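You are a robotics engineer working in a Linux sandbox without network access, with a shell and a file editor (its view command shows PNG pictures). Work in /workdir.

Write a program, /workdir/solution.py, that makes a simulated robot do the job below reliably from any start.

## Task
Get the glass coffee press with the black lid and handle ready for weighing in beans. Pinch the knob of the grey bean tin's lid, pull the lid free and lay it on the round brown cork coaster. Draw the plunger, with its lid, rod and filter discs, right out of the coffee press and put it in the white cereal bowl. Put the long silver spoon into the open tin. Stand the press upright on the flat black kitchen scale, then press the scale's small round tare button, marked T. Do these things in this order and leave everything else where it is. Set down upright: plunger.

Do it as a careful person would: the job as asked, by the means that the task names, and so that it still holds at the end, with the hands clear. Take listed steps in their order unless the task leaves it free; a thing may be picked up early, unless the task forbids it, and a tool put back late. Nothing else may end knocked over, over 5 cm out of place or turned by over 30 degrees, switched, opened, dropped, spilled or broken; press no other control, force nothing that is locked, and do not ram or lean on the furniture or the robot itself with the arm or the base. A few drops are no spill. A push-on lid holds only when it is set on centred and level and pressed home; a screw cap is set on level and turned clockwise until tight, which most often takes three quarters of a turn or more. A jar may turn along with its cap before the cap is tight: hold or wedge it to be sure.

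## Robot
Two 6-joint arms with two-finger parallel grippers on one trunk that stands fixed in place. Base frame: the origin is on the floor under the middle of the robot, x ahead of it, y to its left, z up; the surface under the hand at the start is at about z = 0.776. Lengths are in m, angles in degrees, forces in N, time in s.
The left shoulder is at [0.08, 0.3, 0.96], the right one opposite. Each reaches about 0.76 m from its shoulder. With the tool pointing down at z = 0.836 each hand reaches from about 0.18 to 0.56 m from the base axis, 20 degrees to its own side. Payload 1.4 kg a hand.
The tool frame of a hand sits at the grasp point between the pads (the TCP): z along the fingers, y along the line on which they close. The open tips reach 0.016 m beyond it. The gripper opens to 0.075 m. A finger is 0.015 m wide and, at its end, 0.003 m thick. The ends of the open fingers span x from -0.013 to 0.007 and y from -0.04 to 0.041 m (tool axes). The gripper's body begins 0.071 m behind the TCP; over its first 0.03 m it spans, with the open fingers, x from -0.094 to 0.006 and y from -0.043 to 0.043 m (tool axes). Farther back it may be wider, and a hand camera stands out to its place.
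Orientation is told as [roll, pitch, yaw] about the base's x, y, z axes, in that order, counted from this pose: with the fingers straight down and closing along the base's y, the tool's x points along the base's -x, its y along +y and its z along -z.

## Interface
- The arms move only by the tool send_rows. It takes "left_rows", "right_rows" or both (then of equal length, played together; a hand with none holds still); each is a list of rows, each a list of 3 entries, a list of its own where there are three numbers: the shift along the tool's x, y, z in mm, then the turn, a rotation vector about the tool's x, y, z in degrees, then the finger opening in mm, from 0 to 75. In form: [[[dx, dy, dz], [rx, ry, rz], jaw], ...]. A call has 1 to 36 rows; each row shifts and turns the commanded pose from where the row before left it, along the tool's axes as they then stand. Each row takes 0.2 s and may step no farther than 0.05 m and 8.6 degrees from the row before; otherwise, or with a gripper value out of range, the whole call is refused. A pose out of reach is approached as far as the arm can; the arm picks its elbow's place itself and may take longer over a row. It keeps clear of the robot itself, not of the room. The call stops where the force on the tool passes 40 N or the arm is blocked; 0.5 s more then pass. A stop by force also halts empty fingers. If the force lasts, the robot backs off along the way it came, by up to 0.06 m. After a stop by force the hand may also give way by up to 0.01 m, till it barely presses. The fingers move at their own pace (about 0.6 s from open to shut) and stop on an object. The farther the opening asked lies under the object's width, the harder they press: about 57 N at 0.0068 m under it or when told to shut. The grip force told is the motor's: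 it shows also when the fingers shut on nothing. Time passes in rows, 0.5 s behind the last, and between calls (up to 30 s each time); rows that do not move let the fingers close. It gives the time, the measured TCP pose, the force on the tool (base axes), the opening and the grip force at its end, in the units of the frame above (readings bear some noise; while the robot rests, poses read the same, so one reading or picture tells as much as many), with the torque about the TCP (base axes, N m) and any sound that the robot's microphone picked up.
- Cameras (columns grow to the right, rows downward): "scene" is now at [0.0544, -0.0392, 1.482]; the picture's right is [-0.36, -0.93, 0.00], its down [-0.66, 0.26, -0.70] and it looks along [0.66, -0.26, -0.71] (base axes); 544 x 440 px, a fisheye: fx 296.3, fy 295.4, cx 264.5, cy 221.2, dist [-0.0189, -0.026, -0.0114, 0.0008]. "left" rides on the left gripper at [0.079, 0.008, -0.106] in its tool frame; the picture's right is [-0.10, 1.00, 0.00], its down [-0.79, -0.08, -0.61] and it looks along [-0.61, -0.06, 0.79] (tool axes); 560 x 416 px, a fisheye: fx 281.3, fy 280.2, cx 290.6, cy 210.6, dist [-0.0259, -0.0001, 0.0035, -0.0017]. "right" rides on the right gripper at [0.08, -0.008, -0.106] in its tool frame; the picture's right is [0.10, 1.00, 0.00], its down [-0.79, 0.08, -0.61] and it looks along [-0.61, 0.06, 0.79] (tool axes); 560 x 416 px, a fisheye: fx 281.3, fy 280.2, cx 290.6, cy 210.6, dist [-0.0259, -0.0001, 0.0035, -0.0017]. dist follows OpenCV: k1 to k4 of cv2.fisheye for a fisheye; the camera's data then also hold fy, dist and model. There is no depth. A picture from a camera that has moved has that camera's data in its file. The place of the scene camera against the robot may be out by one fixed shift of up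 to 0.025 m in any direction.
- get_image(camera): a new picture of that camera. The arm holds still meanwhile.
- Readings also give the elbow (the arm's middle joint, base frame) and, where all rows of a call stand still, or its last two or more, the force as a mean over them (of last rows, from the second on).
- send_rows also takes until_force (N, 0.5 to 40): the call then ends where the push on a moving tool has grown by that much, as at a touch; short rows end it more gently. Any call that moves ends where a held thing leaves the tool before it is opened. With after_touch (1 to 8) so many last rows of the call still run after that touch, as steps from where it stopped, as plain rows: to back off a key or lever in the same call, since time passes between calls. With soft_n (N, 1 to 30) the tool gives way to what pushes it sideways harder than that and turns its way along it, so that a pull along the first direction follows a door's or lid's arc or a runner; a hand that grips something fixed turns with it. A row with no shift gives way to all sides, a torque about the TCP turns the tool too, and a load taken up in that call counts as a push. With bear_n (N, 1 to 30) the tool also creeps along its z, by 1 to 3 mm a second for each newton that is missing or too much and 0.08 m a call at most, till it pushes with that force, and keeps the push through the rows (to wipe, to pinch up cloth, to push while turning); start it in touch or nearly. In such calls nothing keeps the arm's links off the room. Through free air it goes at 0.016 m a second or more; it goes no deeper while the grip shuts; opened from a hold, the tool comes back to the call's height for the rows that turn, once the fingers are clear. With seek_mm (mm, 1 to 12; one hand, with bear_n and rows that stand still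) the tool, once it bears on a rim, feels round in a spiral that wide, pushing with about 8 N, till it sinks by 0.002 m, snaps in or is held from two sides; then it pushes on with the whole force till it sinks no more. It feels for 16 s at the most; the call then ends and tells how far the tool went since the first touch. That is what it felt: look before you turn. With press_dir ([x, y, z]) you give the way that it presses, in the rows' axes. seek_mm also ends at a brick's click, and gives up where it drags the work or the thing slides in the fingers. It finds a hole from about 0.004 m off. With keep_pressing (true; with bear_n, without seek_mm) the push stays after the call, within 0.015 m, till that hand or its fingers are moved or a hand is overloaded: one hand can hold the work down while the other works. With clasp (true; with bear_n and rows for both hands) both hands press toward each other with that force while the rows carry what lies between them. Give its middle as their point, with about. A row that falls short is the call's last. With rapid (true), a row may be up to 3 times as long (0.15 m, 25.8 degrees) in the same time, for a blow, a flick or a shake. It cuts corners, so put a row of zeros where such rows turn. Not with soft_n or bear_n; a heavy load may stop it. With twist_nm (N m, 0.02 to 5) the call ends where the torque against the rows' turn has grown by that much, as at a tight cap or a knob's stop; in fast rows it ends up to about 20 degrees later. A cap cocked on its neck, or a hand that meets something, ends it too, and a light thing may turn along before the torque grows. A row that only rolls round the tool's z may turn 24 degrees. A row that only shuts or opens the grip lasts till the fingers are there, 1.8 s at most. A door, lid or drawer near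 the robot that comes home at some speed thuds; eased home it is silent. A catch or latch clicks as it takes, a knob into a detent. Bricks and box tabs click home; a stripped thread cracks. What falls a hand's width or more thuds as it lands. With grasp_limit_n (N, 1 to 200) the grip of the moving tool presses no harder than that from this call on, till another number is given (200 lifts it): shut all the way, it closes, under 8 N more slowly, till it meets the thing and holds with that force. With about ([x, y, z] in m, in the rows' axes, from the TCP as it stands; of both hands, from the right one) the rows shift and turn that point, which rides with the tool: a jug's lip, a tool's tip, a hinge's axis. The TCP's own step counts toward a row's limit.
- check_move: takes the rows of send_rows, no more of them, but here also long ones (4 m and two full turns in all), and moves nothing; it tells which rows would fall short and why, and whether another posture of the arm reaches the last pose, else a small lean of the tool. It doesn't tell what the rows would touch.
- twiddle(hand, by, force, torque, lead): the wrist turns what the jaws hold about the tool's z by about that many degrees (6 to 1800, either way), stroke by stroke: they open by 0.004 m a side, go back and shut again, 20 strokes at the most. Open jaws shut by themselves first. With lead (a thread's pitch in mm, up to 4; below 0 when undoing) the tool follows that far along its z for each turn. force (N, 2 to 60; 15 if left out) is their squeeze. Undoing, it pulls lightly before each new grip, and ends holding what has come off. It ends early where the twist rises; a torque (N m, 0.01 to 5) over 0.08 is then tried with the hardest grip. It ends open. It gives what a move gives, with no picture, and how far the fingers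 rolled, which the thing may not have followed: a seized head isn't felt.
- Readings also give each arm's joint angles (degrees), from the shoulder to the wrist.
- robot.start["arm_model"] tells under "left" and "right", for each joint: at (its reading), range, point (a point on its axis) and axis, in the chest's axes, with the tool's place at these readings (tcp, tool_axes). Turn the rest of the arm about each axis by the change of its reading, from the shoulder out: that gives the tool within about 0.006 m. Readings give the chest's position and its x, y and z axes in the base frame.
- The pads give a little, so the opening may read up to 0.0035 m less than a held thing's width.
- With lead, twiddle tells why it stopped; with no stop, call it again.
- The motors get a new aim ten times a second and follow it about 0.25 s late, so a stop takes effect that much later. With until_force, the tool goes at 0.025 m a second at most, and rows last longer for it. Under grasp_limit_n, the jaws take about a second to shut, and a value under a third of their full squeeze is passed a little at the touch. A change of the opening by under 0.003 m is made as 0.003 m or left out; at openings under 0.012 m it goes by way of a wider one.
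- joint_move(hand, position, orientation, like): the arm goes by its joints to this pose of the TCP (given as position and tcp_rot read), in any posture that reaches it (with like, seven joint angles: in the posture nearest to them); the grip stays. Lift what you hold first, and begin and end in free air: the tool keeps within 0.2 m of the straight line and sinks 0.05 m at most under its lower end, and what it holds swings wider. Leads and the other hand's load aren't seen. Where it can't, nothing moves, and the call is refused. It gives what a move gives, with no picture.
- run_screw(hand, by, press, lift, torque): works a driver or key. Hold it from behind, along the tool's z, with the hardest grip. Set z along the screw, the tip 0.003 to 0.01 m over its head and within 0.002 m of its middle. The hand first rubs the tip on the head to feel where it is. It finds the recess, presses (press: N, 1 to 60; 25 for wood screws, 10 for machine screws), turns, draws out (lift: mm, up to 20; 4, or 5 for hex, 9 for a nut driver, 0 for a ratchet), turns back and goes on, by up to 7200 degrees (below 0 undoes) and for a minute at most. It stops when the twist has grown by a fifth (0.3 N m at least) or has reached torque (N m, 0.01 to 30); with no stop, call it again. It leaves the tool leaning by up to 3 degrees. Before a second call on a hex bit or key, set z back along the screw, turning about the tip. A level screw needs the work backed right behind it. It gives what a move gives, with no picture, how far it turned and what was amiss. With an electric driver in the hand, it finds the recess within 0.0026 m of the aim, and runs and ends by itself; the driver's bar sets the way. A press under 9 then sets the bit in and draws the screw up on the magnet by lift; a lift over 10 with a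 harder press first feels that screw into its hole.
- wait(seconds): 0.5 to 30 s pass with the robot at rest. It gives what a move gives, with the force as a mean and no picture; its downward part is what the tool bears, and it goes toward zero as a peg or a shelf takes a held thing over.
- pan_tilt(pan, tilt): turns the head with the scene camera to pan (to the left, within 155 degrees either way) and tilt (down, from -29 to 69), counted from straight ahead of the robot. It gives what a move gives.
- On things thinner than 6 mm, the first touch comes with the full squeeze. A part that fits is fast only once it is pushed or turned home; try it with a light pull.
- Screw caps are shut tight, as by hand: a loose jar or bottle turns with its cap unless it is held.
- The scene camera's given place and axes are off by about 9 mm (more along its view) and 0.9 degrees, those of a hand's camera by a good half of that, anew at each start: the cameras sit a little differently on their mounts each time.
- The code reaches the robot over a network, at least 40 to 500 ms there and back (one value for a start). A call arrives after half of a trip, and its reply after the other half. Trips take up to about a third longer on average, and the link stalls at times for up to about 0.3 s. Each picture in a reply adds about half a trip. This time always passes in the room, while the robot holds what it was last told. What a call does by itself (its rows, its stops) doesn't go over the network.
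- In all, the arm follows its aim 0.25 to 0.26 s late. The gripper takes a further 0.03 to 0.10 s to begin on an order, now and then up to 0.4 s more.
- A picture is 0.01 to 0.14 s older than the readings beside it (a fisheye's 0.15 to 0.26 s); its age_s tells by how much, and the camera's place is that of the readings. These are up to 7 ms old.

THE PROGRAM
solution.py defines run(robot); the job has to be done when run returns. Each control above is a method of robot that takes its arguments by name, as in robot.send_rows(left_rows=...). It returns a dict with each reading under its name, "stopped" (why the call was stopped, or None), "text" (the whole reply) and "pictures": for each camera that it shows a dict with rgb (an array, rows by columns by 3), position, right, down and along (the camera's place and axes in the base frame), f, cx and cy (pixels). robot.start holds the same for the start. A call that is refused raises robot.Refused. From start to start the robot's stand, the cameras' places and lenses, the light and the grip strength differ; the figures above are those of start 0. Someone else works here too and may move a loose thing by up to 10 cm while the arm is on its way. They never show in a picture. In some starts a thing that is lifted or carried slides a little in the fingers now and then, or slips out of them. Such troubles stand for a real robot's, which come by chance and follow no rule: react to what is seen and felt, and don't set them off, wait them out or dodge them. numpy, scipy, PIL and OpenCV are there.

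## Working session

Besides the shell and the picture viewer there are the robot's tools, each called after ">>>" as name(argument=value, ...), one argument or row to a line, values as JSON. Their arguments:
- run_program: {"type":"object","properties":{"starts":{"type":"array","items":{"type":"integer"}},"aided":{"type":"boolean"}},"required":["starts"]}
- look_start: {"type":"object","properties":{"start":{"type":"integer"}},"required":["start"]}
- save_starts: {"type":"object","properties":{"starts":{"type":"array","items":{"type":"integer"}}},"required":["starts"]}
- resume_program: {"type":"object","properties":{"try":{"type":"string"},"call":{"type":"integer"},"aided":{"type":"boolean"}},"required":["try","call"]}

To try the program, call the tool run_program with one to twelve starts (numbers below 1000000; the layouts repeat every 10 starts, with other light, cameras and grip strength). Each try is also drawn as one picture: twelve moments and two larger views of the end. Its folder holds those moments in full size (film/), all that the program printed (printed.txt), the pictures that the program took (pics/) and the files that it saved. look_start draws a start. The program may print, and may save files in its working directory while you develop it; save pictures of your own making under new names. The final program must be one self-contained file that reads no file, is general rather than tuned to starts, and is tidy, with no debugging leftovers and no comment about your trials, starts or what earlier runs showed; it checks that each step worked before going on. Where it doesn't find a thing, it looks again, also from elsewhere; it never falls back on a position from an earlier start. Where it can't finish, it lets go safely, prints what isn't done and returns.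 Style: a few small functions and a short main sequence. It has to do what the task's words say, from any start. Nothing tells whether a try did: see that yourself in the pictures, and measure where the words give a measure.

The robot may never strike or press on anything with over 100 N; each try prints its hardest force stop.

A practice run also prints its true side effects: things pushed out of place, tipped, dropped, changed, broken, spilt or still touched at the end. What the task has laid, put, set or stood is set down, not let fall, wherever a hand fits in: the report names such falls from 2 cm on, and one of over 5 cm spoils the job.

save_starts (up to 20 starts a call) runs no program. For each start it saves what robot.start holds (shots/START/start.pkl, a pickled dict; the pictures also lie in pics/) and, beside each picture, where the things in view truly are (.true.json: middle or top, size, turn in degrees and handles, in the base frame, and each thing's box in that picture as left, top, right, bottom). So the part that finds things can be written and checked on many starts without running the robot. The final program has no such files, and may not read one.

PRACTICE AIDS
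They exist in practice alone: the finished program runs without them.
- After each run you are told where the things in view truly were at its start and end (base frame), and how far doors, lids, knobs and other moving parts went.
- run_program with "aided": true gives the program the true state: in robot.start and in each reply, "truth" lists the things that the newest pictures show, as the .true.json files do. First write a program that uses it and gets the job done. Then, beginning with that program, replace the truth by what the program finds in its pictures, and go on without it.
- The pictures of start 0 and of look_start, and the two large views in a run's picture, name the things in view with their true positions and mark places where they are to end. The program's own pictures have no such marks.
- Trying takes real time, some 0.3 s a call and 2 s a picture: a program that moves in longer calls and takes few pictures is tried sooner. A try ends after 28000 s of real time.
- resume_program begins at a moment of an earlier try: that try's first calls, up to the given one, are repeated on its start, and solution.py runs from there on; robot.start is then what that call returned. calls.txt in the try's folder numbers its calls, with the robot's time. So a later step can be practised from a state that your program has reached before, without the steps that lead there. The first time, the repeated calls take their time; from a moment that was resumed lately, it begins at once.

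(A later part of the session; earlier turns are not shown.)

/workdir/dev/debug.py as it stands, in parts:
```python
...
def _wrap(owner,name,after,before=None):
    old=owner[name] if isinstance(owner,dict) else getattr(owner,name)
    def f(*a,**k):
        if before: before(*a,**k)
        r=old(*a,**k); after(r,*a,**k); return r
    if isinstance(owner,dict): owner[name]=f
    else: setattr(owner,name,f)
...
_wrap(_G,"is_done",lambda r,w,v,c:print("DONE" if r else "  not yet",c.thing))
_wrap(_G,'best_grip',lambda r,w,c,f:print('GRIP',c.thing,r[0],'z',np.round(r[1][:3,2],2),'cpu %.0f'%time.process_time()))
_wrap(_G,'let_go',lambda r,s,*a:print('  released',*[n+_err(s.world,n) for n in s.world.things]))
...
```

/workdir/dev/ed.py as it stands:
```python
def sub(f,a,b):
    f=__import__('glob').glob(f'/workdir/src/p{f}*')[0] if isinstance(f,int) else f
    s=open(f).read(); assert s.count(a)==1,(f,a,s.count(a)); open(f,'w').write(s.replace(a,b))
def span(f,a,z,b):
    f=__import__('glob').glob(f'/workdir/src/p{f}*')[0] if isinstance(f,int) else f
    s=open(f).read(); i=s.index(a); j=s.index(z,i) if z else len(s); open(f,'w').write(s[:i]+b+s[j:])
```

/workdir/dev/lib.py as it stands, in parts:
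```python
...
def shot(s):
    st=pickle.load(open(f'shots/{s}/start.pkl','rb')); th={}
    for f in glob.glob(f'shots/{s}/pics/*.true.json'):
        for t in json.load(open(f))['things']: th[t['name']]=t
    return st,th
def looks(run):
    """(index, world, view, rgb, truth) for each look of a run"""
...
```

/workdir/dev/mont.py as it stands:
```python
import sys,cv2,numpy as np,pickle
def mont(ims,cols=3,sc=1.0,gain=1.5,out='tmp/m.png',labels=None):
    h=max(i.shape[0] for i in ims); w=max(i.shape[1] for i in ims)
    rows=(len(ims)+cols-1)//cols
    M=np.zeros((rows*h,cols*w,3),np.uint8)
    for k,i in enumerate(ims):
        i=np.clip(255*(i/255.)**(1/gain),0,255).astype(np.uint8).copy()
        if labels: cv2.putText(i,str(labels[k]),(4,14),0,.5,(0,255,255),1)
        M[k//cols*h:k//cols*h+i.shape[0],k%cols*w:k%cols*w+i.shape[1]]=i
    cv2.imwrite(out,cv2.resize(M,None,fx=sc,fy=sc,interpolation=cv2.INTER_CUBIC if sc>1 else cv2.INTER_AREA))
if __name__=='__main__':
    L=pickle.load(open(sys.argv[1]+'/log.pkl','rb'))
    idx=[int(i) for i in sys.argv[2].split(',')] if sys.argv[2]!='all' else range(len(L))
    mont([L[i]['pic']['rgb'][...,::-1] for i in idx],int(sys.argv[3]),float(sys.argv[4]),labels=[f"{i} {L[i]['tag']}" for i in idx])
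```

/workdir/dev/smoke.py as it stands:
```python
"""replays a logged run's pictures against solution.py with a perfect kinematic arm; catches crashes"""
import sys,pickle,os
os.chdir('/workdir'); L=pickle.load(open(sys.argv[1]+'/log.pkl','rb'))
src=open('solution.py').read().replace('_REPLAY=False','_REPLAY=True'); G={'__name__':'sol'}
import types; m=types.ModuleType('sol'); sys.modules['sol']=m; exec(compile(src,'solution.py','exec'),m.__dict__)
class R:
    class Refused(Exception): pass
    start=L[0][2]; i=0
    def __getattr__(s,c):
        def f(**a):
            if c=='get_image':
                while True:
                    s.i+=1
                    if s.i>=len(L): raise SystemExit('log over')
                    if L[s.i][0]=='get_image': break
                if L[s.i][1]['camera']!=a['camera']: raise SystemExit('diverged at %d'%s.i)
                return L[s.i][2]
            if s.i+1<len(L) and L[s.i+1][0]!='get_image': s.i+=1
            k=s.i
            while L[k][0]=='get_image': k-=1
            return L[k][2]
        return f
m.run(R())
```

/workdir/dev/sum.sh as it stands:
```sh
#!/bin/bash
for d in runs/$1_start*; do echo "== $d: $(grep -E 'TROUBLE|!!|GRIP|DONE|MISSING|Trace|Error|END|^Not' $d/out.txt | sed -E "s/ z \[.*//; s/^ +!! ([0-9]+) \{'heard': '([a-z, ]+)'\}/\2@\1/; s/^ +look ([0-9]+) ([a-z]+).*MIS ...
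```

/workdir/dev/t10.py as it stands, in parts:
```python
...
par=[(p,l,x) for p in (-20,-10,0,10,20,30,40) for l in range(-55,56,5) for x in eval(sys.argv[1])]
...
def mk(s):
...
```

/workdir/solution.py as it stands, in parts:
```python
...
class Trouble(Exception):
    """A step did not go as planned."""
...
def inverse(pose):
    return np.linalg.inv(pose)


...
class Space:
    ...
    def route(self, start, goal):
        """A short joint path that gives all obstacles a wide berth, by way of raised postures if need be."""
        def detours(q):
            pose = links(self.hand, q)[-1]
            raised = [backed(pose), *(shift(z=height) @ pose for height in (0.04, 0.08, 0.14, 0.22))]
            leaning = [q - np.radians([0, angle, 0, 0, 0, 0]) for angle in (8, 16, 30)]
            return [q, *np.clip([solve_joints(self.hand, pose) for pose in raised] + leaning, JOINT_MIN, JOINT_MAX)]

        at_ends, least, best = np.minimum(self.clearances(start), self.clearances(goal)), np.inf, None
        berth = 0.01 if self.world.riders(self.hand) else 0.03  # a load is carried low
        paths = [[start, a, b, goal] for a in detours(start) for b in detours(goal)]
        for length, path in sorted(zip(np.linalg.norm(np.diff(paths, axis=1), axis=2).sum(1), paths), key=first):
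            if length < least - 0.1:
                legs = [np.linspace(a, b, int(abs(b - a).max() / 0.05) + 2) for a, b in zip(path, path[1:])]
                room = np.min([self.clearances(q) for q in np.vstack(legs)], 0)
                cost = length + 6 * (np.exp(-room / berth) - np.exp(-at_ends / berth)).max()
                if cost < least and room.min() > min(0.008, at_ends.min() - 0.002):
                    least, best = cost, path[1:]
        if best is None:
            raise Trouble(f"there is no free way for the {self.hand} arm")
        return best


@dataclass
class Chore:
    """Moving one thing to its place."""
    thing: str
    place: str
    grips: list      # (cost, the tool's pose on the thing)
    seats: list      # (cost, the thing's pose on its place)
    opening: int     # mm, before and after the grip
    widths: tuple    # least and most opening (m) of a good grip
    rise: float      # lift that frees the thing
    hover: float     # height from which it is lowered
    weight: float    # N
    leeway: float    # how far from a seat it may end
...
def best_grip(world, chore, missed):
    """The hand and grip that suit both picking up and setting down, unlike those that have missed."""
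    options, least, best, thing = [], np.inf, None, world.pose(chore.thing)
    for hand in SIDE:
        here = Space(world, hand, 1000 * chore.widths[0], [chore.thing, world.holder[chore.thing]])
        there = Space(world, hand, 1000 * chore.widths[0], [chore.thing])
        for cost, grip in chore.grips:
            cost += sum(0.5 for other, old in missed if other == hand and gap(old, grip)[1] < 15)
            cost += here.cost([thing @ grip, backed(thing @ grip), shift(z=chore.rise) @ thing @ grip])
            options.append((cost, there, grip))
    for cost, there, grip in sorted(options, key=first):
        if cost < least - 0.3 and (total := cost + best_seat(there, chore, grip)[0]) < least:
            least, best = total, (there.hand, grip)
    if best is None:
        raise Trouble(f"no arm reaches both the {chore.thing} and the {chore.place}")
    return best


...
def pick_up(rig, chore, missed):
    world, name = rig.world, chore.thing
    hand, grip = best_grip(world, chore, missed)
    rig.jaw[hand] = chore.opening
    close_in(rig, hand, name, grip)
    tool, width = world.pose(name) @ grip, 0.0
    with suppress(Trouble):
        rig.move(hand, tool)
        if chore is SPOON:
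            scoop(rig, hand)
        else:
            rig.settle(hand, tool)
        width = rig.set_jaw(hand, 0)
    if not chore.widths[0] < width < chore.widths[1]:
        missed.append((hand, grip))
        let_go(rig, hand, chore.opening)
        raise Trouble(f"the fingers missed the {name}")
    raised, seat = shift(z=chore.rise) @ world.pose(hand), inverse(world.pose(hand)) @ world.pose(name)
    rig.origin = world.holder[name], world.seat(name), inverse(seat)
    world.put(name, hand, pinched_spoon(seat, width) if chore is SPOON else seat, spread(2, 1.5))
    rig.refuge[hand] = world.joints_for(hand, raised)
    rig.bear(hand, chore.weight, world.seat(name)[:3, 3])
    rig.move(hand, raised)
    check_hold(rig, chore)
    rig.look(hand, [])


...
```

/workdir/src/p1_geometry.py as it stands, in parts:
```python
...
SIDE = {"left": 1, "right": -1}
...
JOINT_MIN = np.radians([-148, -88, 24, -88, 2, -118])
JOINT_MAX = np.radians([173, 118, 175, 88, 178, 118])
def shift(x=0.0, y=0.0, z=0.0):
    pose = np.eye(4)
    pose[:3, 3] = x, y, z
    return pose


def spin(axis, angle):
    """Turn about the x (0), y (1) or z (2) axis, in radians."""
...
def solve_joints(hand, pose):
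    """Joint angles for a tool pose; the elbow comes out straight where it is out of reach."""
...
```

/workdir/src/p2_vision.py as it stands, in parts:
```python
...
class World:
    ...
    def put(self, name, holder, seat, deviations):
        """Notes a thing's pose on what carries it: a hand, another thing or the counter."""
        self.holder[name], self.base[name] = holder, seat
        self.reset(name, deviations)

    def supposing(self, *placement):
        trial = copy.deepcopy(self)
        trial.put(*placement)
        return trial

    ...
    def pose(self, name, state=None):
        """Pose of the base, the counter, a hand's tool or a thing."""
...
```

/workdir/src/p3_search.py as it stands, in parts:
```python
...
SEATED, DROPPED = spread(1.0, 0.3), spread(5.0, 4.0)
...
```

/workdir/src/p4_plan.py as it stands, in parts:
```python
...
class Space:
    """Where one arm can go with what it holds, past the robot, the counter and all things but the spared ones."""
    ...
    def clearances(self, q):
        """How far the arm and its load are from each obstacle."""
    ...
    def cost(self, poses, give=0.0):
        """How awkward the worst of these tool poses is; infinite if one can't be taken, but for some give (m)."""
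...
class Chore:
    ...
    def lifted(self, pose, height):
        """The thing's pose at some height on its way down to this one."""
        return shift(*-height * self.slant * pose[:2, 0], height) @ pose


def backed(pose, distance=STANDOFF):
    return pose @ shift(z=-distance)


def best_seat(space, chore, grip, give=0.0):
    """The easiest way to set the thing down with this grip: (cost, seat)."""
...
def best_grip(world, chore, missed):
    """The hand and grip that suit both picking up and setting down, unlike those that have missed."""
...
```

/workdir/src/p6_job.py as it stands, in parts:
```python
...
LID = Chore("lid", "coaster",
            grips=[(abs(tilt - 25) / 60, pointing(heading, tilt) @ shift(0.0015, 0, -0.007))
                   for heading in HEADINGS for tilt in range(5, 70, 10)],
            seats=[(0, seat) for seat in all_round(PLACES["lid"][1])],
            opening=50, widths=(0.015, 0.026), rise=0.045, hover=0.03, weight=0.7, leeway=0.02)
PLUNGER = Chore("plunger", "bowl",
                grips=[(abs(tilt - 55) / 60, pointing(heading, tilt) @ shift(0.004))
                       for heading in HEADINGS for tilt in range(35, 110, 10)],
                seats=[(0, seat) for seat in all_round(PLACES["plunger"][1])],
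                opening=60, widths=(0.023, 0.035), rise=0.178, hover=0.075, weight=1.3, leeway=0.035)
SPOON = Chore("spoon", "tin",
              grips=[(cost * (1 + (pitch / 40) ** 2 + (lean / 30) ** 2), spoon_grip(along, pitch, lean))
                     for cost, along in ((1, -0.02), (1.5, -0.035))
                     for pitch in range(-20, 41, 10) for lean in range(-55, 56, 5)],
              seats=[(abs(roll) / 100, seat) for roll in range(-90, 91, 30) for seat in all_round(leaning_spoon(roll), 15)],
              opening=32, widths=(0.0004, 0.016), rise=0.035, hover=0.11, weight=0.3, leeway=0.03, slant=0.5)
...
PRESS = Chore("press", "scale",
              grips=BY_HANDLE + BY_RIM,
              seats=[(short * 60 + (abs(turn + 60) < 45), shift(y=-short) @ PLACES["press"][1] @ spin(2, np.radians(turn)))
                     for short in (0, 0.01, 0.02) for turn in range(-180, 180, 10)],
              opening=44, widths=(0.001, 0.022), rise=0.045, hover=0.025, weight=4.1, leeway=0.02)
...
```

View /workdir/runs/035_start228/film.png

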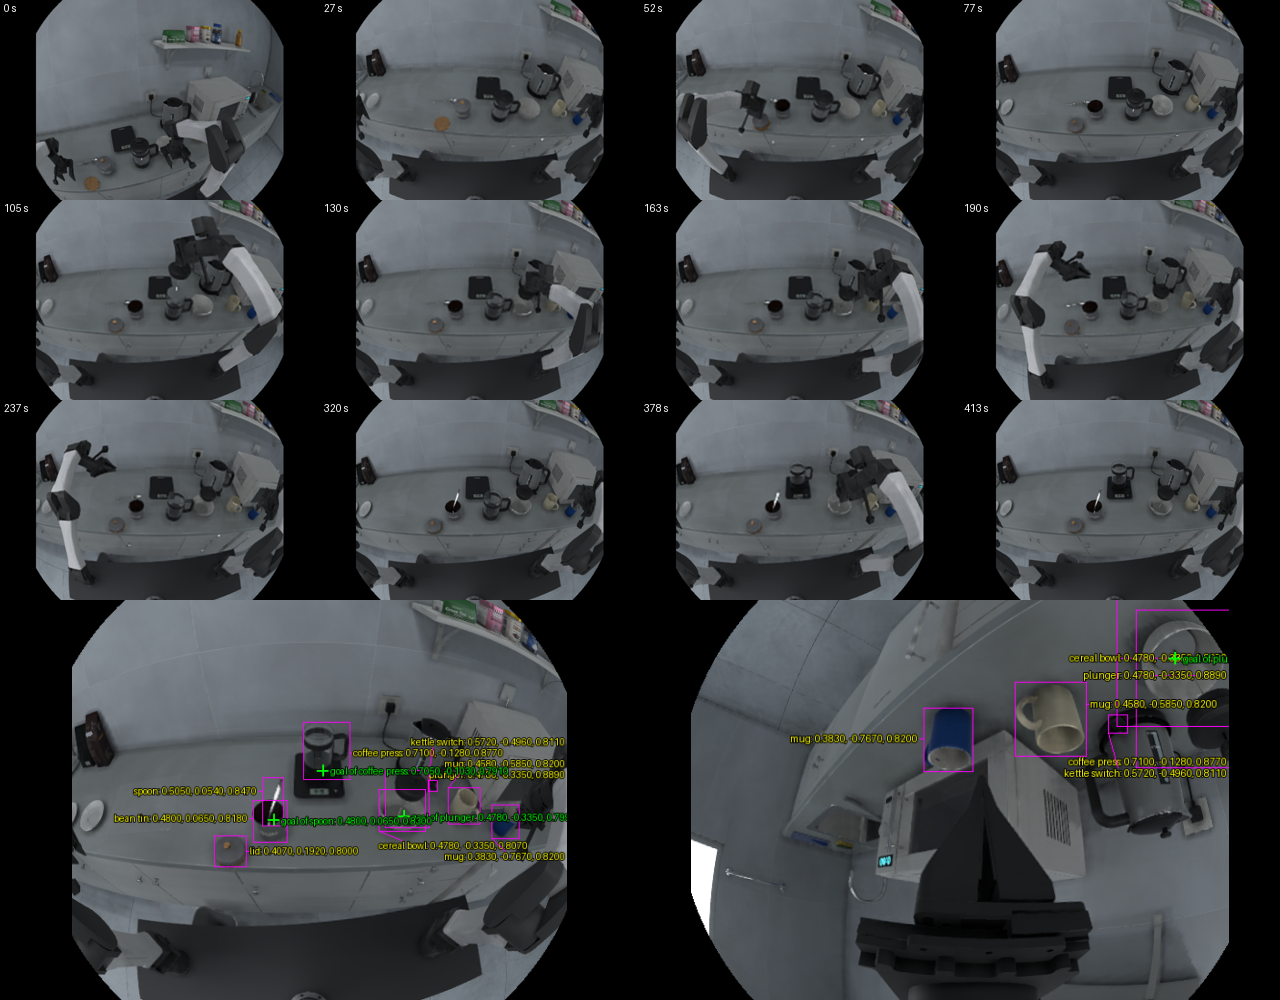

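```bash
cd /workdir && grep -n -B16 -A14 'held thing left' runs/035_start225/out.txt | cut -c1-220 | head -60; grep -n -B8 -A3 "isn't where" runs/035_start94/out.txt | cut -c1-200;  grep -n "  spoon" runs/035_start94/out.txt runs/035_start228/out.txt
```

```text
89-  look 22 left left:0.42/109w0.43 lid:0.66/105(3,5,0) press:0.64/101(2,-1,-1 y0) scale:0.76/112(3,1,0 y0) tin:0.71/86(3,1,0) 
90-    search [(0.36, [0.32, 0.38]), (0.33, [0.89, -0.54]), (0.33, [0.88, -0.17])]
91-  spoon True 0.70 (6,2,-1 y1)
92-  not yet spoon
93-GRIP spoon left z [-0.    0.09 -1.  ] cpu 30
94-    . reach 89 l 172.0 err [-1  1  0] 0.5 lag [-0.1 -0.4  0.1 -0.  -0.2 -0.2] Fz -1.7 w 0.0323 q [ 3 36 68 67 91 91]
95-  look 23 left left:0.81/112 lid:0.73/134(3,4,0) coaster:0.00/23w0.08(3,4,0) 
96-  spoon True 0.70 (-2,2,-1 y1)
97-    . reach 91 l 174.2 err [ 1 -1 -1] 0.2 lag [-0.1 -0.3 -0.6  0.3  0.2 -0.3] Fz 1.4 w 0.0323 q [ 3 40 81 50 91 92]
98-  look 24 left left:0.76/111 lid:0.77/98(2,4,0) coaster:0.06/23w0.14(3,4,0) 
99-  spoon True 0.68 (1,2,-1 y-1)
100-    . move 93 l 177.4 err [0 1 0] 0.2 lag [ 0.1 -0.6 -0.5  0.5  0.1  0.5] Fz 2.0 w 0.0323 q [ 3 45 84 43 91 90]
101-    . bear 94 l 178.5 -2.5 lag [ 0.  -1.3 -0.6 -0.4 -0.4  0.2] Fz 5.0 w 0.0323 q [ 3 45 84 42 91 89]
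102-    . steer [ 0.  0. -1.] [0.5277, 0.2327, 0.7981] [4.0, -0.9, 5.6]
103-    . set_jaw 96 l 181.0 24 lag [ 0.1 -1.4 -0.8  0.4 -0.4  0.3] Fz 5.5 w 0.0242 q [ 3 45 84 43 91 89]
104-    . set_jaw 97 l 182.6 16 lag [ 0.  -1.4 -0.7  0.6 -0.4  0.3] Fz 3.2 w 0.0162 q [ 3 45 84 43 91 89]
105:    !! 98 {'stopped': 'stopped in row 3 (left hand): the held thing left the tool; the commanded pose is now the measured one'}
106:TROUBLE stopped in row 3 (left hand): the held thing left the tool; the commanded pose is now the measured one
107-    . set_jaw 100 l 186.9 12.5 lag [-0.  -0.  -0.1  0.  -0.2  0. ] Fz -0.9 w 0.0127 q [ 3 45 84 43 91 89]
108-    . set_jaw 101 l 188.3 16 lag [-0.1 -0.1  0.  -0.3 -0.5 -0. ] Fz -0.1 w 0.0157 q [ 3 45 84 42 90 89]
109-    . set_jaw 102 l 190.2 32 lag [-0.  -0.1 -0.1 -1.2 -0.4  0. ] Fz -1.0 w 0.0317 q [ 3 45 84 42 91 89]
110-    . move 103 l 192.8 err [4 0 4] 1.0 lag [ 0.   0.2  0.1 -0.9 -0.4  0.1] Fz -2.2 w 0.0317 q [ 3 40 81 48 91 89]
111-  released lid(2,4,0) plunger(2,-1,-2) press(2,-1,-1 y0) scale(3,1,0 y0) tin(3,1,-1) coaster(3,4,0) bowl(2,-2,0) spoon(3,2,-1 y-2 t0/4)
112-TROUBLE the fingers missed the spoon
113-  look 25 scene lid:0.83/135(3,4,0) plunger:0.79/94(2,-1,-2) press:0.83/177(2,-1,-1 y0) scale:0.84/104(3,1,0 y0) tin:0.73/95(3,1,-1) bowl:0.89/52(2,-2,0) 
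114-  look 26 left left:0.69/110 lid:0.63/133(3,4,0) tin:0.64/95(3,1,-1) 
115-    search [(0.67, [0.53, 0.23]), (0.57, [0.53, 0.21]), (0.45, [0.54, 0.21])]
116-  look 27 left left:0.65/110 lid:0.60/134(2,4,0) press:0.87/50(2,-1,-1 y0) scale:0.68/79(3,1,-1 y0) tin:0.64/95(3,1,-1) 
117-    search [(0.7, [0.53, 0.22]), (0.46, [0.53, 0.25]), (0.42, [0.54, 0.23])]
118-  look 28 left left:0.62/110 lid:0.65/134(2,4,0) press:0.79/78(2,-1,-1 y0) scale:0.68/120(4,1,-1 y0) tin:0.69/95(3,1,-1) 
119-    search [(0.51, [0.53, 0.22]), (0.44, [0.54, 0.18]), (0.39, [0.19, -0.03])]
120-  look 29 left left:0.51/110 lid:0.67/106(2,4,0) press:0.63/113(2,-1,-1 y0) scale:0.82/109(4,1,-1 y0) tin:0.71/95(3,1,-1) 
95-  not yet spoon
96-GRIP spoon left z [ 0.17  0.56 -0.81] cpu 28
97-    . reach 93 l 197.1 err [-2 -2  0] 0.5 lag [ 0.  -0.6  0.4  0.8 -0.3 -0.6] Fz 2.4 w 0.0317 q [ 25  45  72  28  96 112]
98-  look 24 left left:0.84/115 lid:0.76/101(4,0,-1) 
99-  spoon True 0.70 (6,1,-2 y1)
100-    . reach 95 l 199.9 err [-1  1  1] 0.3 lag [ 0.1 -1.1  1.2 -0.8 -0.1  0.2] Fz 0.8 w 0.0317 q [ 23  65  50  31  93 108]
101-  look 25 left left:0.63/115 lid:0.68/38(4,0,-2) 
102-  spoon False 0.00 (18,-53,-3 y1)
103:TROUBLE the spoon isn't where it was
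104-  look 26 scene lid:0.68/133(4,0,-2) plunger:0.82/102(8,-5,-1 t3/3) press:0.81/203(8,-4,-1 y1) scale:0.74/108(9,0,-2 y0) tin:0.69/95(5,-1,-2) bowl:0.83/50(9,-6,-2) 
105-  look 27 right right:0.45/120 plunger:0.71/89(9,-4,-1 t3/3) press:0.77/149(8,-4,-1 y1) scale:0.51/60(9,0,-2 y0) tin:0.73/43(5,-1,-2) bowl:0.77/44(9,-6,-2) 
106-    search [(0.54, [0.72, -0.84]), (0.43, [0.71, -1.11]), (0.42, [1.03, -0.65])]
runs/035_start94/out.txt:94:  spoon True 0.68 (6,1,-3 y3)
runs/035_start94/out.txt:99:  spoon True 0.70 (6,1,-2 y1)
runs/035_start94/out.txt:102:  spoon False 0.00 (18,-53,-3 y1)
runs/035_start94/out.txt:113:  spoon True 0.71 (4,-7,-3 y3)
runs/035_start94/out.txt:118:  spoon True 0.70 (4,-7,-3 y0)
runs/035_start94/out.txt:121:  spoon True 0.70 (2,-7,-3 y0)
runs/035_start228/out.txt:96:  spoon True 0.76 (6,12,-1 y5)
runs/035_start228/out.txt:101:  spoon True 0.66 (3,12,-1 y0)
runs/035_start228/out.txt:104:  spoon False 0.00 (-33,72,-2 y-2 t0/14)
runs/035_start228/out.txt:115:  spoon True 0.66 (3,12,-3 y8 t0/14)
runs/035_start228/out.txt:120:  spoon True 0.65 (5,12,-3 y5 t0/14)
runs/035_start228/out.txt:123:  spoon True 0.62 (0,12,-3 y1 t0/14)
```

```bash
cd /workdir/dev && cat lib.py && OMP_NUM_THREADS=1 python3 - <<'E'
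import sys; sys.argv=['','(-.02,-.035)']
from t10 import *
for s in range(120):
    st,T=shot(s); t=T['bean tin']
    if abs(t['yaw']+90)>7 or t['centre'][0]>.54 or abs(t['centre'][1]-.11)>.08: print(s,t['centre'],t['yaw'])
for s in (27,103):
    w=mk(s); print(s,{n:np.round(w.pose(n)[:2,3],2).tolist() for n in w.things})
E
cat ../runs/033_start223/out.txt | grep -E 'GRIP|TROUBLE|Not' | uniq | head
```

```text
import sys,pickle,glob,time,json
sys.path.insert(0,'/workdir/dev')
from mont import mont
LAST={}
def DEBUG(view,scores): LAST.update(scores)
for f in sorted(glob.glob('/workdir/src/p*.py')): exec(compile(open(f).read(),f,'exec'))
np.set_printoptions(suppress=True,linewidth=200)
TRUE=dict(press='plunger',tin='bean tin',coaster='coaster',bowl='cereal bowl',scale='kitchen scale',spoon='spoon')
def truepose(T,m):
    z=[T[k]['foot_top_z'][0] for k in ('bean tin','coaster','cereal bowl','kitchen scale') if k in T][0]
    t=T[TRUE[m]]; return shift(*t['centre'][:2],z)@spin(2,np.radians(t['yaw']))
def overlay(w,v,rgb):
    im=rgb[...,::-1].copy(); names=w.things+([v.camera] if v.camera in SIDE else [])
    for n,P in zip(names,w.in_camera(v,names,w.mean)):
        for u,vv in v.project(apply(P,w.contour(v,n,P)[0])):
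            if 0<=u<im.shape[1]-1 and 0<=vv<im.shape[0]-1: im[int(round(vv)),int(round(u))]=(0,255,0)
    return im
def fmt(sc): return ' '.join(f'{k}:{a/max(b,1):.2f}/{b}' for k,(a,b,*_) in sc.items())
def shot(s):
    st=pickle.load(open(f'shots/{s}/start.pkl','rb')); th={}
    for f in glob.glob(f'shots/{s}/pics/*.true.json'):
        for t in json.load(open(f))['things']: th[t['name']]=t
    return st,th
def looks(run):
    """(index, world, view, rgb, truth) for each look of a run"""
    L=pickle.load(open(run+'/log.pkl','rb')); n=-1; last=L[0][2]
    for c,a,r,t in L:
        if c!='get_image': last=r; continue
        n+=1
        if 'world' in a:
            w=World.__new__(World); w.__dict__=a['world']; p=r['pictures'][a['camera']]
            yield n,w,View(a['camera'],p,last),p['rgb'],t
def spoon_true(w,T):
    t=T['spoon']; off=w.pose('tin')[:2,3]-np.array(T['bean tin']['centre'][:2]) if w.known('tin') else 0
    return shift(*(np.array(t['centre'][:2])+off),w.counter)@spin(2,np.radians(t['yaw']))
def rect(w,v,img,P,xs,ys,z):
    X,Y=np.meshgrid(xs,ys); pts=np.dstack([X,Y,z(X) if callable(z) else 0*X+z])
    return sample(img,v.project(apply(w.in_camera(v,['base'],w.mean)[0]@P,pts)))
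GRIP lid left z [ 0.42  0.   -0.91] cpu 14
GRIP plunger right z [0.   0.97 0.26] cpu 18
GRIP spoon left z [ 0.17 -0.09 -0.98] cpu 31
TROUBLE no arm reaches both the press and the scale
Not done (no arm reaches both the press and the scale): standing the press on the scale; taring the scaleTraceback (most recent call last):
  File "<stdin>", line 4, in <module>
  File "/workdir/dev/lib.py", line 20, in shot
    st=pickle.load(open(f'shots/{s}/start.pkl','rb')); th={}
                   ~~~~^^^^^^^^^^^^^^^^^^^^^^^^^^^^^
FileNotFoundError: [Errno 2] No such file or directory: 'shots/0/start.pkl'
```

View /workdir/runs/033_start223/film.png

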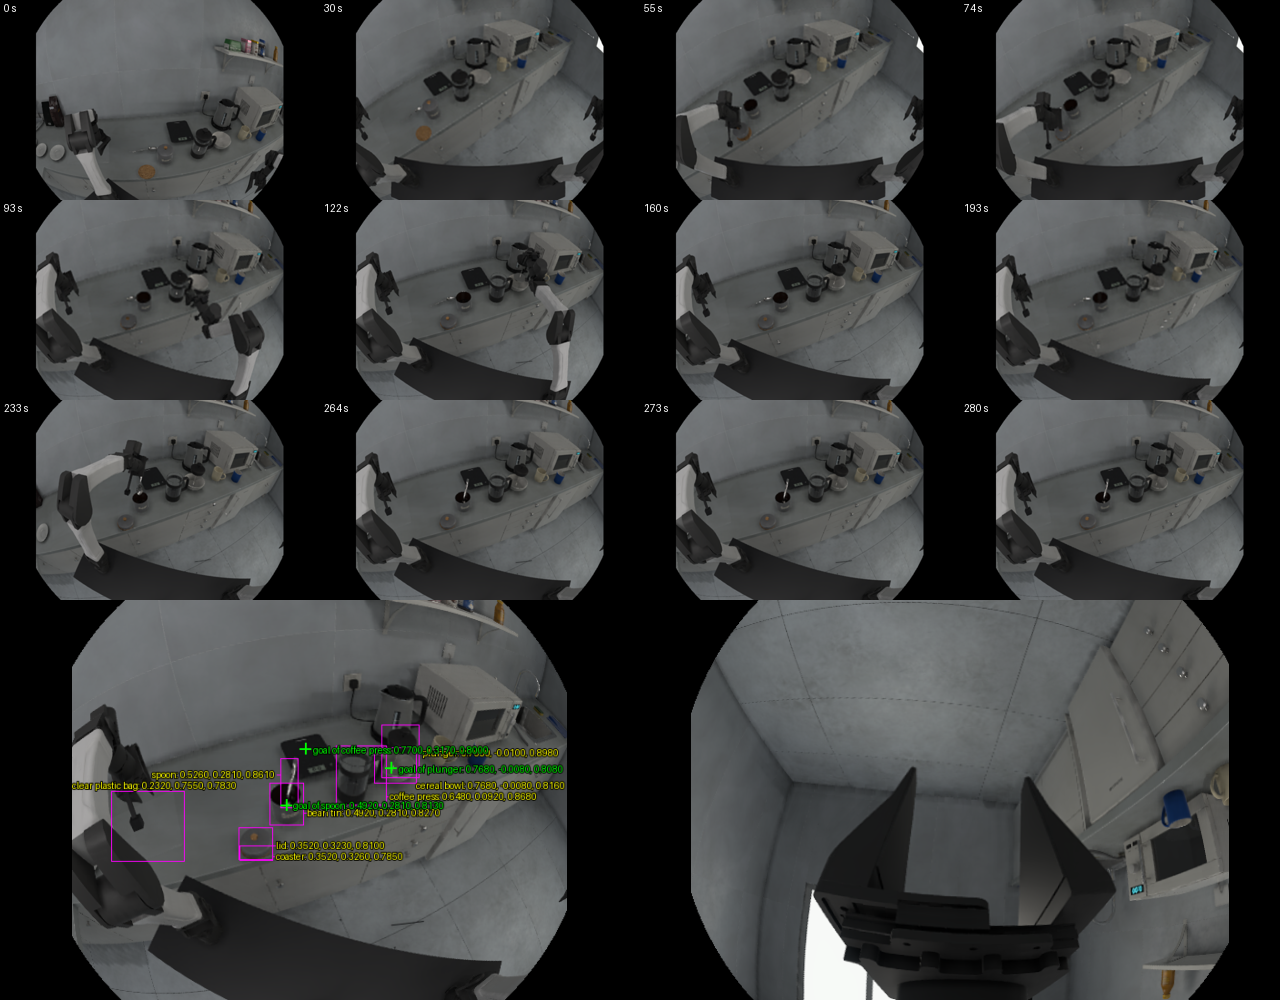

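```bash
cd /workdir && cat > dev/t40.py <<'E'
import sys; sys.argv=['','(-.02,-.035)']
from t10 import *
for s in range(120):
    st,T=shot(s); t=T['bean tin']
    if abs(t['yaw']+90)>7 or t['centre'][0]>.54 or abs(t['centre'][1]-.11)>.09: print(s,t['centre'],t['yaw'],end='; ')
print()
w=list(looks('runs/033_start223'))[-1][1]
print({n:np.round(w.pose(n)[:3,3],2).tolist() for n in w.things})
ch=PRESS; h='left'
here=Space(w,h,1,['press']); th=w.pose('press')
def why(sp,P):
    q=solve_joints(h,shift(*-sp.drift)@P)-sp.offsets; room=np.minimum(q-JOINT_MIN,JOINT_MAX-q); c=sp.clearances(q)
    return 'j%d:%.0f c%d:%.0f'%(room.argmin(),np.degrees(room.min()),c.argmin(),c.min()*1000)
for c,g in ch.grips:
    k=here.cost([th@g,backed(th@g),shift(z=ch.rise)@th@g])
    if k<np.inf or g[2,3]<.15:
        best=max(((min(np.minimum((q:=solve_joints(h,w.pose('scale')@s@g))-JOINT_MIN,JOINT_MAX-q).min()/8,here.clearances(q).min()),i) for i,(_,s) in enumerate(ch.seats)))
        P=w.pose('scale')@ch.seats[best[1]][1]@g
        print(np.round(g[:3,3],3),np.round((th@g)[:3,2],2),'%.1f'%k,why(here,th@g),'| there',why(here,P),why(here,backed(P)))
print(np.round(here.cylinders[16:],2))
E
OMP_NUM_THREADS=1 python3 dev/t40.py
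```

```text
5 [0.591, -0.162, 0.827] -91.0; 9 [0.569, -0.204, 0.827] -97.0; 11 [0.584, -0.191, 0.826] -95.0; 12 [0.252, 0.597, 0.828] -4.0; 27 [0.539, -0.299, 0.827] -133.0; 34 [0.594, -0.144, 0.827] -90.0; 45 [0.591, -0.162, 0.826] -91.0; 54 [0.594, -0.144, 0.828] -90.0; 66 [0.578, -0.165, 0.828] -91.0; 84 [0.594, -0.144, 0.828] -90.0; 94 [0.594, -0.144, 0.827] -90.0; 95 [0.591, -0.162, 0.827] -91.0; 103 [0.491, 0.282, 0.826] -51.0; 
{'lid': [0.35, 0.32, 0.83], 'plunger': [0.77, -0.02, 0.99], 'press': [0.64, 0.11, 0.78], 'scale': [0.76, 0.3, 0.78], 'tin': [0.5, 0.28, 0.78], 'coaster': [0.35, 0.32, 0.78], 'bowl': [0.78, -0.02, 0.78], 'spoon': [0.52, 0.28, 0.87]}
[ 0.097 -0.002  0.082] [-0.73 -0.61 -0.31] inf j3:-53 c29:-1 | there j2:34 c0:28 j2:53 c29:42
[ 0.097 -0.002  0.098] [-0.76 -0.63 -0.17] inf j3:-63 c29:-7 | there j2:42 c27:21 j3:52 c0:32
[0.097 0.002 0.082] [ 0.73  0.61 -0.31] inf j2:-11 c0:5 | there j4:25 c27:26 j4:22 c29:40
[0.097 0.002 0.098] [ 0.76  0.63 -0.17] inf j2:-11 c0:4 | there j4:20 c27:19 j4:16 c0:32
[-0.023  0.04   0.168] [ 0.77 -0.28 -0.57] 0.3 j2:49 c29:13 | there j2:-11 c29:-13 j3:-12 c29:-9
[-0.033  0.033  0.168] [ 0.82 -0.08 -0.57] 0.0 j2:53 c29:52 | there j2:-11 c29:-4 j2:-11 c29:-1
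[-0.04   0.023  0.168] [ 0.81  0.14 -0.57] 0.1 j2:52 c29:69 | there j2:-11 c29:-13 j3:-12 c29:-9
[-0.044  0.012  0.168] [ 0.74  0.34 -0.57] 0.3 j2:44 c14:84 | there j2:-11 c29:-4 j2:-11 c29:-1
[-0.046  0.     0.168] [ 0.63  0.52 -0.57] 1.7 j2:25 c14:83 | there j2:-11 c29:-13 j3:-12 c29:-9
[-0.    -0.046  0.168] [ 0.52 -0.63 -0.57] 0.4 j2:51 c29:23 | there j2:-11 c29:-7 j2:-11 c29:3
[ 0.012 -0.044  0.168] [ 0.67 -0.47 -0.57] 0.1 j2:53 c29:64 | there j2:-11 c29:-18 j2:-11 c29:-10
[ 0.023 -0.04   0.168] [ 0.77 -0.28 -0.57] 0.0 j2:50 c14:84 | there j2:-11 c29:-7 j2:-11 c29:3
[ 0.033 -0.033  0.168] [ 0.82 -0.08 -0.57] 0.1 j2:41 c14:83 | there j2:-11 c29:-18 j2:-11 c29:-10
[[ 0.5   0.28  0.05  0.78  0.87]
 [ 0.77 -0.02  0.02  0.98  1.  ]
 [ 0.77 -0.02  0.05  0.94  0.96]
 [ 0.77 -0.02  0.04  0.93  0.95]
 [ 0.77 -0.02  0.    0.81  0.93]
 [ 0.78 -0.01  0.04  0.79  0.81]
 [ 0.35  0.32  0.01  0.82  0.83]
 [ 0.35  0.32  0.01  0.81  0.82]
 [ 0.35  0.32  0.05  0.79  0.81]
 [ 0.78 -0.02  0.07  0.78  0.85]
 [ 0.7   0.25  0.03  0.8   0.8 ]
 [ 0.76  0.3   0.13  0.78  0.8 ]
 [ 0.48  0.28  0.02  0.79  0.84]
 [ 0.53  0.28  0.04  0.84  0.96]
 [ 0.35  0.32  0.05  0.78  0.79]]
```

```bash
cd /workdir && grep -h "GRIP press" runs/*/out.txt | sed 's/cpu.*//' | sort | uniq -c; cat > dev/t41.py <<'E'
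import sys; sys.argv=['','(-.02,-.035)']
from t10 import *
w=mk(27)
w.put('lid','coaster',LID.seats[0][1],SEATED); w.put('plunger','bowl',PLUNGER.seats[0][1],SEATED)
print({n:np.round(w.pose(n)[:3,3],2).tolist() for n in w.things})
ch=SPOON
for h in SIDE:
  here=Space(w,h,1,['spoon']); th=w.pose('spoon')
  def why(sp,P):
    q=solve_joints(h,shift(*-sp.drift)@P)-sp.offsets; room=np.minimum(q-JOINT_MIN,JOINT_MAX-q); c=sp.clearances(q)
    return 'j%d:%.0f c%d:%.0f'%(room.argmin(),np.degrees(room.min()),c.argmin(),c.min()*1000)
  def m(P):
    q=solve_joints(h,P); return min(np.minimum(q-JOINT_MIN,JOINT_MAX-q).min()/8,here.clearances(q).min())
  out=[]
  for (c,g),p in zip(ch.grips,par):
    k=min(m(P) for P in [th@g,backed(th@g),shift(z=ch.rise)@th@g])
    if k>-.012:
        best=max((min(m(P) for P in [(S:=w.pose('tin')@s)@g,ch.lifted(S,ch.hover)@g,backed(S@g)]),i) for i,(_,s) in enumerate(ch.seats))
        S=w.pose('tin')@ch.seats[best[1]][1]; P=S@g
        out.append((min(k,best[0]),f'{h} {p} {k*1000:.0f} {why(here,th@g)} | {best[0]*1000:.0f} there {np.round(P[:3,2],2)} {why(here,P)} {why(here,ch.lifted(S,ch.hover)@g)} {why(here,backed(P))}'))
  print(len(out)); print(*[o[1] for o in sorted(out,reverse=True)[:8]],sep='\n')
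print(np.round(here.cylinders[16:],2))
E
OMP_NUM_THREADS=1 python3 dev/t41.py
```

```text
      2 GRIP press left z [ 0.    0.95 -0.31] 
     52 GRIP press right z [ 0.    0.95 -0.31] 
     26 GRIP press right z [ 0.    0.98 -0.17] 
      2 GRIP press right z [-0.58  0.58 -0.57]   File "/workdir/dev/t41.py", line 18
    best=max((min(m(P) for P in [(S:=w.pose('tin')@s)@g,ch.lifted(S,ch.hover)@g,backed(S@g)]),i) for i,(_,s) in enumerate(ch.seats))
                                  ^^^^^^^^^^^^^^^^^^
SyntaxError: assignment expression cannot be used in a comprehension iterable expression
```

```bash
cd /workdir && grep -l "GRIP press right z \[-0.58" runs/*/out.txt; sed -i "s/\[(S:=w.pose('tin')@s)@g,ch.lifted(S,ch.hover)@g,backed(S@g)\]),i) for i,(_,s) in enumerate(ch.seats))/[S@g,ch.lifted(S,ch.hover)@g,backed(S@g)]),i) for i,(_,s) in enumerate(ch.seats) for S in [w.pose('tin')@s])/" dev/t41.py; OMP_NUM_THREADS=1 python3 dev/t41.py
```

```text
runs/027_start16/out.txt
runs/027_start30/out.txt
{'tin': [0.54, -0.3, 0.78], 'coaster': [0.56, -0.15, 0.78], 'spoon': [0.69, -0.26, 0.78], 'press': [0.39, -0.46, 0.78], 'bowl': [0.29, -0.61, 0.78], 'scale': [0.6, -0.56, 0.78], 'lid': [0.56, -0.15, 0.83], 'plunger': [0.29, -0.61, 0.99]}
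0

4
right (40, 15, -0.035) -8 j2:20 c38:-2 | -42 there [0.87 0.47 0.17] j3:-10 c22:-15 j3:15 c38:7 j3:-19 c22:-40
right (40, 10, -0.02) 1 j2:15 c38:1 | -47 there [ 0.8  -0.58  0.16] j3:-13 c0:-24 j3:12 c38:-0 j3:-21 c0:-32
right (40, 15, -0.02) -5 j2:26 c38:-5 | -48 there [0.87 0.47 0.17] j3:-13 c0:-26 j3:12 c38:-1 j3:-22 c30:-40
right (40, 20, -0.02) -10 j2:35 c38:-10 | -49 there [0.9  0.41 0.16] j3:-13 c0:-25 j3:13 c38:-1 j3:-22 c0:-33
[[ 0.29 -0.61  0.02  0.98  1.  ]
 [ 0.29 -0.61  0.05  0.95  0.96]
 [ 0.29 -0.61  0.04  0.93  0.95]
 [ 0.29 -0.61  0.    0.81  0.93]
 [ 0.29 -0.61  0.04  0.8   0.81]
 [ 0.39 -0.46  0.05  0.78  0.83]
 [ 0.39 -0.46  0.05  0.91  0.93]
 [ 0.34 -0.51  0.02  0.92  0.93]
 [ 0.33 -0.52  0.01  0.91  0.93]
 [ 0.32 -0.53  0.01  0.9   0.93]
 [ 0.32 -0.53  0.01  0.83  0.91]
 [ 0.32 -0.53  0.01  0.82  0.85]
 [ 0.33 -0.52  0.01  0.82  0.84]
 [ 0.34 -0.51  0.02  0.82  0.83]
 [ 0.39 -0.46  0.05  0.83  0.96]
 [ 0.56 -0.15  0.01  0.82  0.83]
 [ 0.56 -0.15  0.01  0.81  0.82]
 [ 0.56 -0.15  0.05  0.79  0.81]
 [ 0.56 -0.15  0.05  0.78  0.79]
 [ 0.54 -0.5   0.03  0.8   0.8 ]
 [ 0.6  -0.56  0.13  0.78  0.8 ]
 [ 0.29 -0.61  0.07  0.78  0.85]
 [ 0.54 -0.3   0.05  0.78  0.87]]
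```

```bash
cd /workdir && (OMP_NUM_THREADS=1 timeout 560 python3 dev/t28.py 0 > tmp/a0.txt 2>&1 & OMP_NUM_THREADS=1 timeout 560 python3 dev/t28.py 1 > tmp/a1.txt 2>&1; wait); cat tmp/a0.txt tmp/a1.txt; dev/sum.sh 027 | grep -E "start(16|30)" | cut -c1-700
```

```text
('press', 'press', '') 7 / 55 rim8[-6 -3] rim26[-7 -1] rim30[-6 -2] rim60[-6  1] rim70[-5  1] rim80[-7 -2] rim88[-5 -4]
('spoon', 'spoon', 'far') 1 / 5 NONE66[ 7 -2]
('press', 'press', '') 3 / 53 rim69[-6  1] rim75[-9  1] rim119[-7 -6]
('press', 'scale', '') 1 / 53 NONE117[8 4]
('spoon', 'spoon', 'far') 1 / 5 NONE9[6 2]
('press', 'scale', 'far') 1 / 5 NONE95[9 0]
== runs/027_start16: l pop@18 miss5scene [lid] r [plunger] l [spoon] r [press] click@161 [tare] END cpu 39 
== runs/027_start30: l pop@18 [lid] r [plunger] l [spoon] r [press] click@166 [tare] END cpu 39 
```

```bash
cd /workdir && cat > dev/t42.py <<'E'
import sys; sys.argv=['','(-.02,-.035)']
from t10 import *
def total(w,ch):
    try: h,g=best_grip(w,ch,[])
    except Trouble: return '   --        '
    th=w.pose(ch.thing); i=[j for j,(c,x) in enumerate(ch.grips) if x is g][0]
    a=Space(w,h,1,[ch.thing]).cost([th@g,backed(th@g),shift(z=ch.rise)@th@g]); b=best_seat(Space(w,h,1,[ch.thing]),ch,g)[0]
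    return '%s%s %.1f %.1f'%(h[0],par[i][:2] if ch.thing=='spoon' else i,a,b)
for s,ch in ((27,SPOON),(103,PRESS)):
    w=mk(s)
    w.put('lid','coaster',LID.seats[0][1],SEATED); w.put('plunger','bowl',PLUNGER.seats[0][1],SEATED)
    if ch is PRESS: w=list(looks('runs/033_start223'))[-1][1]
    seat=w.seat(ch.thing)
    for off in ((0,0),(0,.05),(0,-.05),(-.03,-.1)) if ch is SPOON else ((0,0),):
      for t in (-120,-90,-60,-30,30,45,60,90,120):
        S=shift(*off)@seat@spin(2,np.radians(t)); t0=time.time()
        print(s,off,t,total(w,replace(ch,place='counter',seats=[(0,S)],hover=ch.rise,slant=0)),'|',total(w.supposing(ch.thing,'counter',S,SEATED),ch),'%.1fs'%(time.time()-t0))
E
OMP_NUM_THREADS=1 python3 dev/t42.py
```

```text
27 (0, 0) -120    --         | r(10, -30) 1.2 0.3 0.3s
27 (0, 0) -90    --         | r(20, -35) 1.1 0.7 0.3s
27 (0, 0) -60    --         |    --         0.1s
27 (0, 0) -30    --         |    --         0.1s
27 (0, 0) 30    --         | r(10, 30) 1.3 0.3 0.3s
27 (0, 0) 45    --         | r(10, 30) 1.1 0.3 0.3s
27 (0, 0) 60    --         | r(0, 25) 1.4 0.3 0.3s
27 (0, 0) 90    --         |    --         0.1s
27 (0, 0) 120    --         |    --         0.1s
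27 (0, 0.05) -120    --         | r(10, -30) 1.2 0.3 0.3s
27 (0, 0.05) -90    --         | r(20, -35) 1.0 0.7 0.3s
27 (0, 0.05) -60    --         |    --         0.1s
27 (0, 0.05) -30    --         |    --         0.1s
27 (0, 0.05) 30    --         | r(10, 35) 1.1 0.4 0.3s
27 (0, 0.05) 45    --         | r(10, 30) 1.2 0.3 0.3s
27 (0, 0.05) 60    --         | r(0, 30) 1.2 0.3 0.3s
27 (0, 0.05) 90    --         |    --         0.1s
27 (0, 0.05) 120    --         |    --         0.1s
27 (0, -0.05) -120    --         | r(10, -30) 1.2 0.3 0.3s
27 (0, -0.05) -90    --         |    --         0.1s
27 (0, -0.05) -60    --         |    --         0.1s
27 (0, -0.05) -30    --         |    --         0.1s
27 (0, -0.05) 30    --         | r(10, 30) 1.1 0.3 0.3s
27 (0, -0.05) 45    --         | r(0, 30) 1.1 0.3 0.3s
27 (0, -0.05) 60    --         | r(-10, 25) 1.4 0.4 0.3s
27 (0, -0.05) 90    --         |    --         0.1s
27 (0, -0.05) 120    --         |    --         0.1s
27 (-0.03, -0.1) -120    --         | r(10, -25) 1.4 0.3 0.2s
27 (-0.03, -0.1) -90    --         | r(10, -55) 1.3 0.4 0.2s
27 (-0.03, -0.1) -60    --         | r(30, -50) 2.4 2.3 0.2s
27 (-0.03, -0.1) -30 r(40, 10) 2.0 0.9 |    --         0.2s
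27 (-0.03, -0.1) 30    --         | r(10, 20) 1.6 0.3 0.3s
27 (-0.03, -0.1) 45    --         | r(20, 20) 1.9 0.5 0.2s
27 (-0.03, -0.1) 60    --         |    --         0.1s
27 (-0.03, -0.1) 90    --         |    --         0.1s
27 (-0.03, -0.1) 120    --         |    --         0.1s
103 (0, 0) -120    --         |    --         0.1s
103 (0, 0) -90    --         | l2 0.5 1.6 0.1s
103 (0, 0) -60 r2 0.4 0.9 | l2 0.4 1.6 0.1s
103 (0, 0) -30 r2 0.4 0.4 | l2 0.6 1.6 0.2s
103 (0, 0) 30 l67 0.0 0.3 |    --         0.1s
103 (0, 0) 45 l66 0.3 0.3 |    --         0.1s
103 (0, 0) 60 l152 0.4 1.4 |    --         0.1s
103 (0, 0) 90    --         |    --         0.1s
103 (0, 0) 120    --         |    --         0.1s
```

```bash
cd /workdir/dev && python3 - <<'E'
from ed import *
sub(4,'''    """The hand and grip that suit both picking up and setting down, unlike those that have missed."""''',
'''    """The hand and grip, if any, that suit both picking up and setting down, unlike those that have missed."""''')
sub(4,'''    if best is None:
        raise Trouble(f"no arm reaches both the {chore.thing} and the {chore.place}")
    return best
''','''    return best


def plan(world, chore, missed):
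    """A hand and a grip, and the angle by which the thing has to be turned on the spot before it can go to its place."""
    name, holder = chore.thing, world.holder[chore.thing]
    for turn in np.radians([0, 45, -45, 90, -90]):
        seat = world.seat(name) @ spin(2, turn)
        choice = best_grip(world.supposing(name, holder, seat, SEATED), chore, missed)
        if choice and turn:
            choice = best_grip(world, replace(chore, place=holder, seats=[(0, seat)]), missed)
        if choice:
            return *choice, turn
    raise Trouble(f"no arm reaches both the {name} and the {chore.place}")
''')
sub(6,"hand, grip = best_grip(world, chore, missed)","hand, grip, turn = plan(world, chore, missed)")
sub(6,"rig.origin = world.holder[name], world.seat(name), inverse(seat)","rig.origin = world.holder[name], world.seat(name) @ spin(2, turn), inverse(seat)")
sub('/workdir/dev/debug.py',"_wrap(_G,'best_grip',lambda r,w,c,f:print('GRIP',c.thing,r[0],'z',np.round(r[1][:3,2],2),","_wrap(_G,'plan',lambda r,w,c,f:print('GRIP',c.thing,r[0],'z',np.round(r[1][:3,2],2),'turn %.1f'%r[2],")
E
cd /workdir && cat src/p*.py dev/debug.py > solution.py && OMP_NUM_THREADS=1 timeout 500 python3 dev/smoke.py runs/035_start227 2>&1 | tail -3
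```

```text
  look 41 right press:0.78/84(-1,2,1 y0) scale:0.64/102(0,4,-1 y0) 
DONE tare
END cpu 36
```

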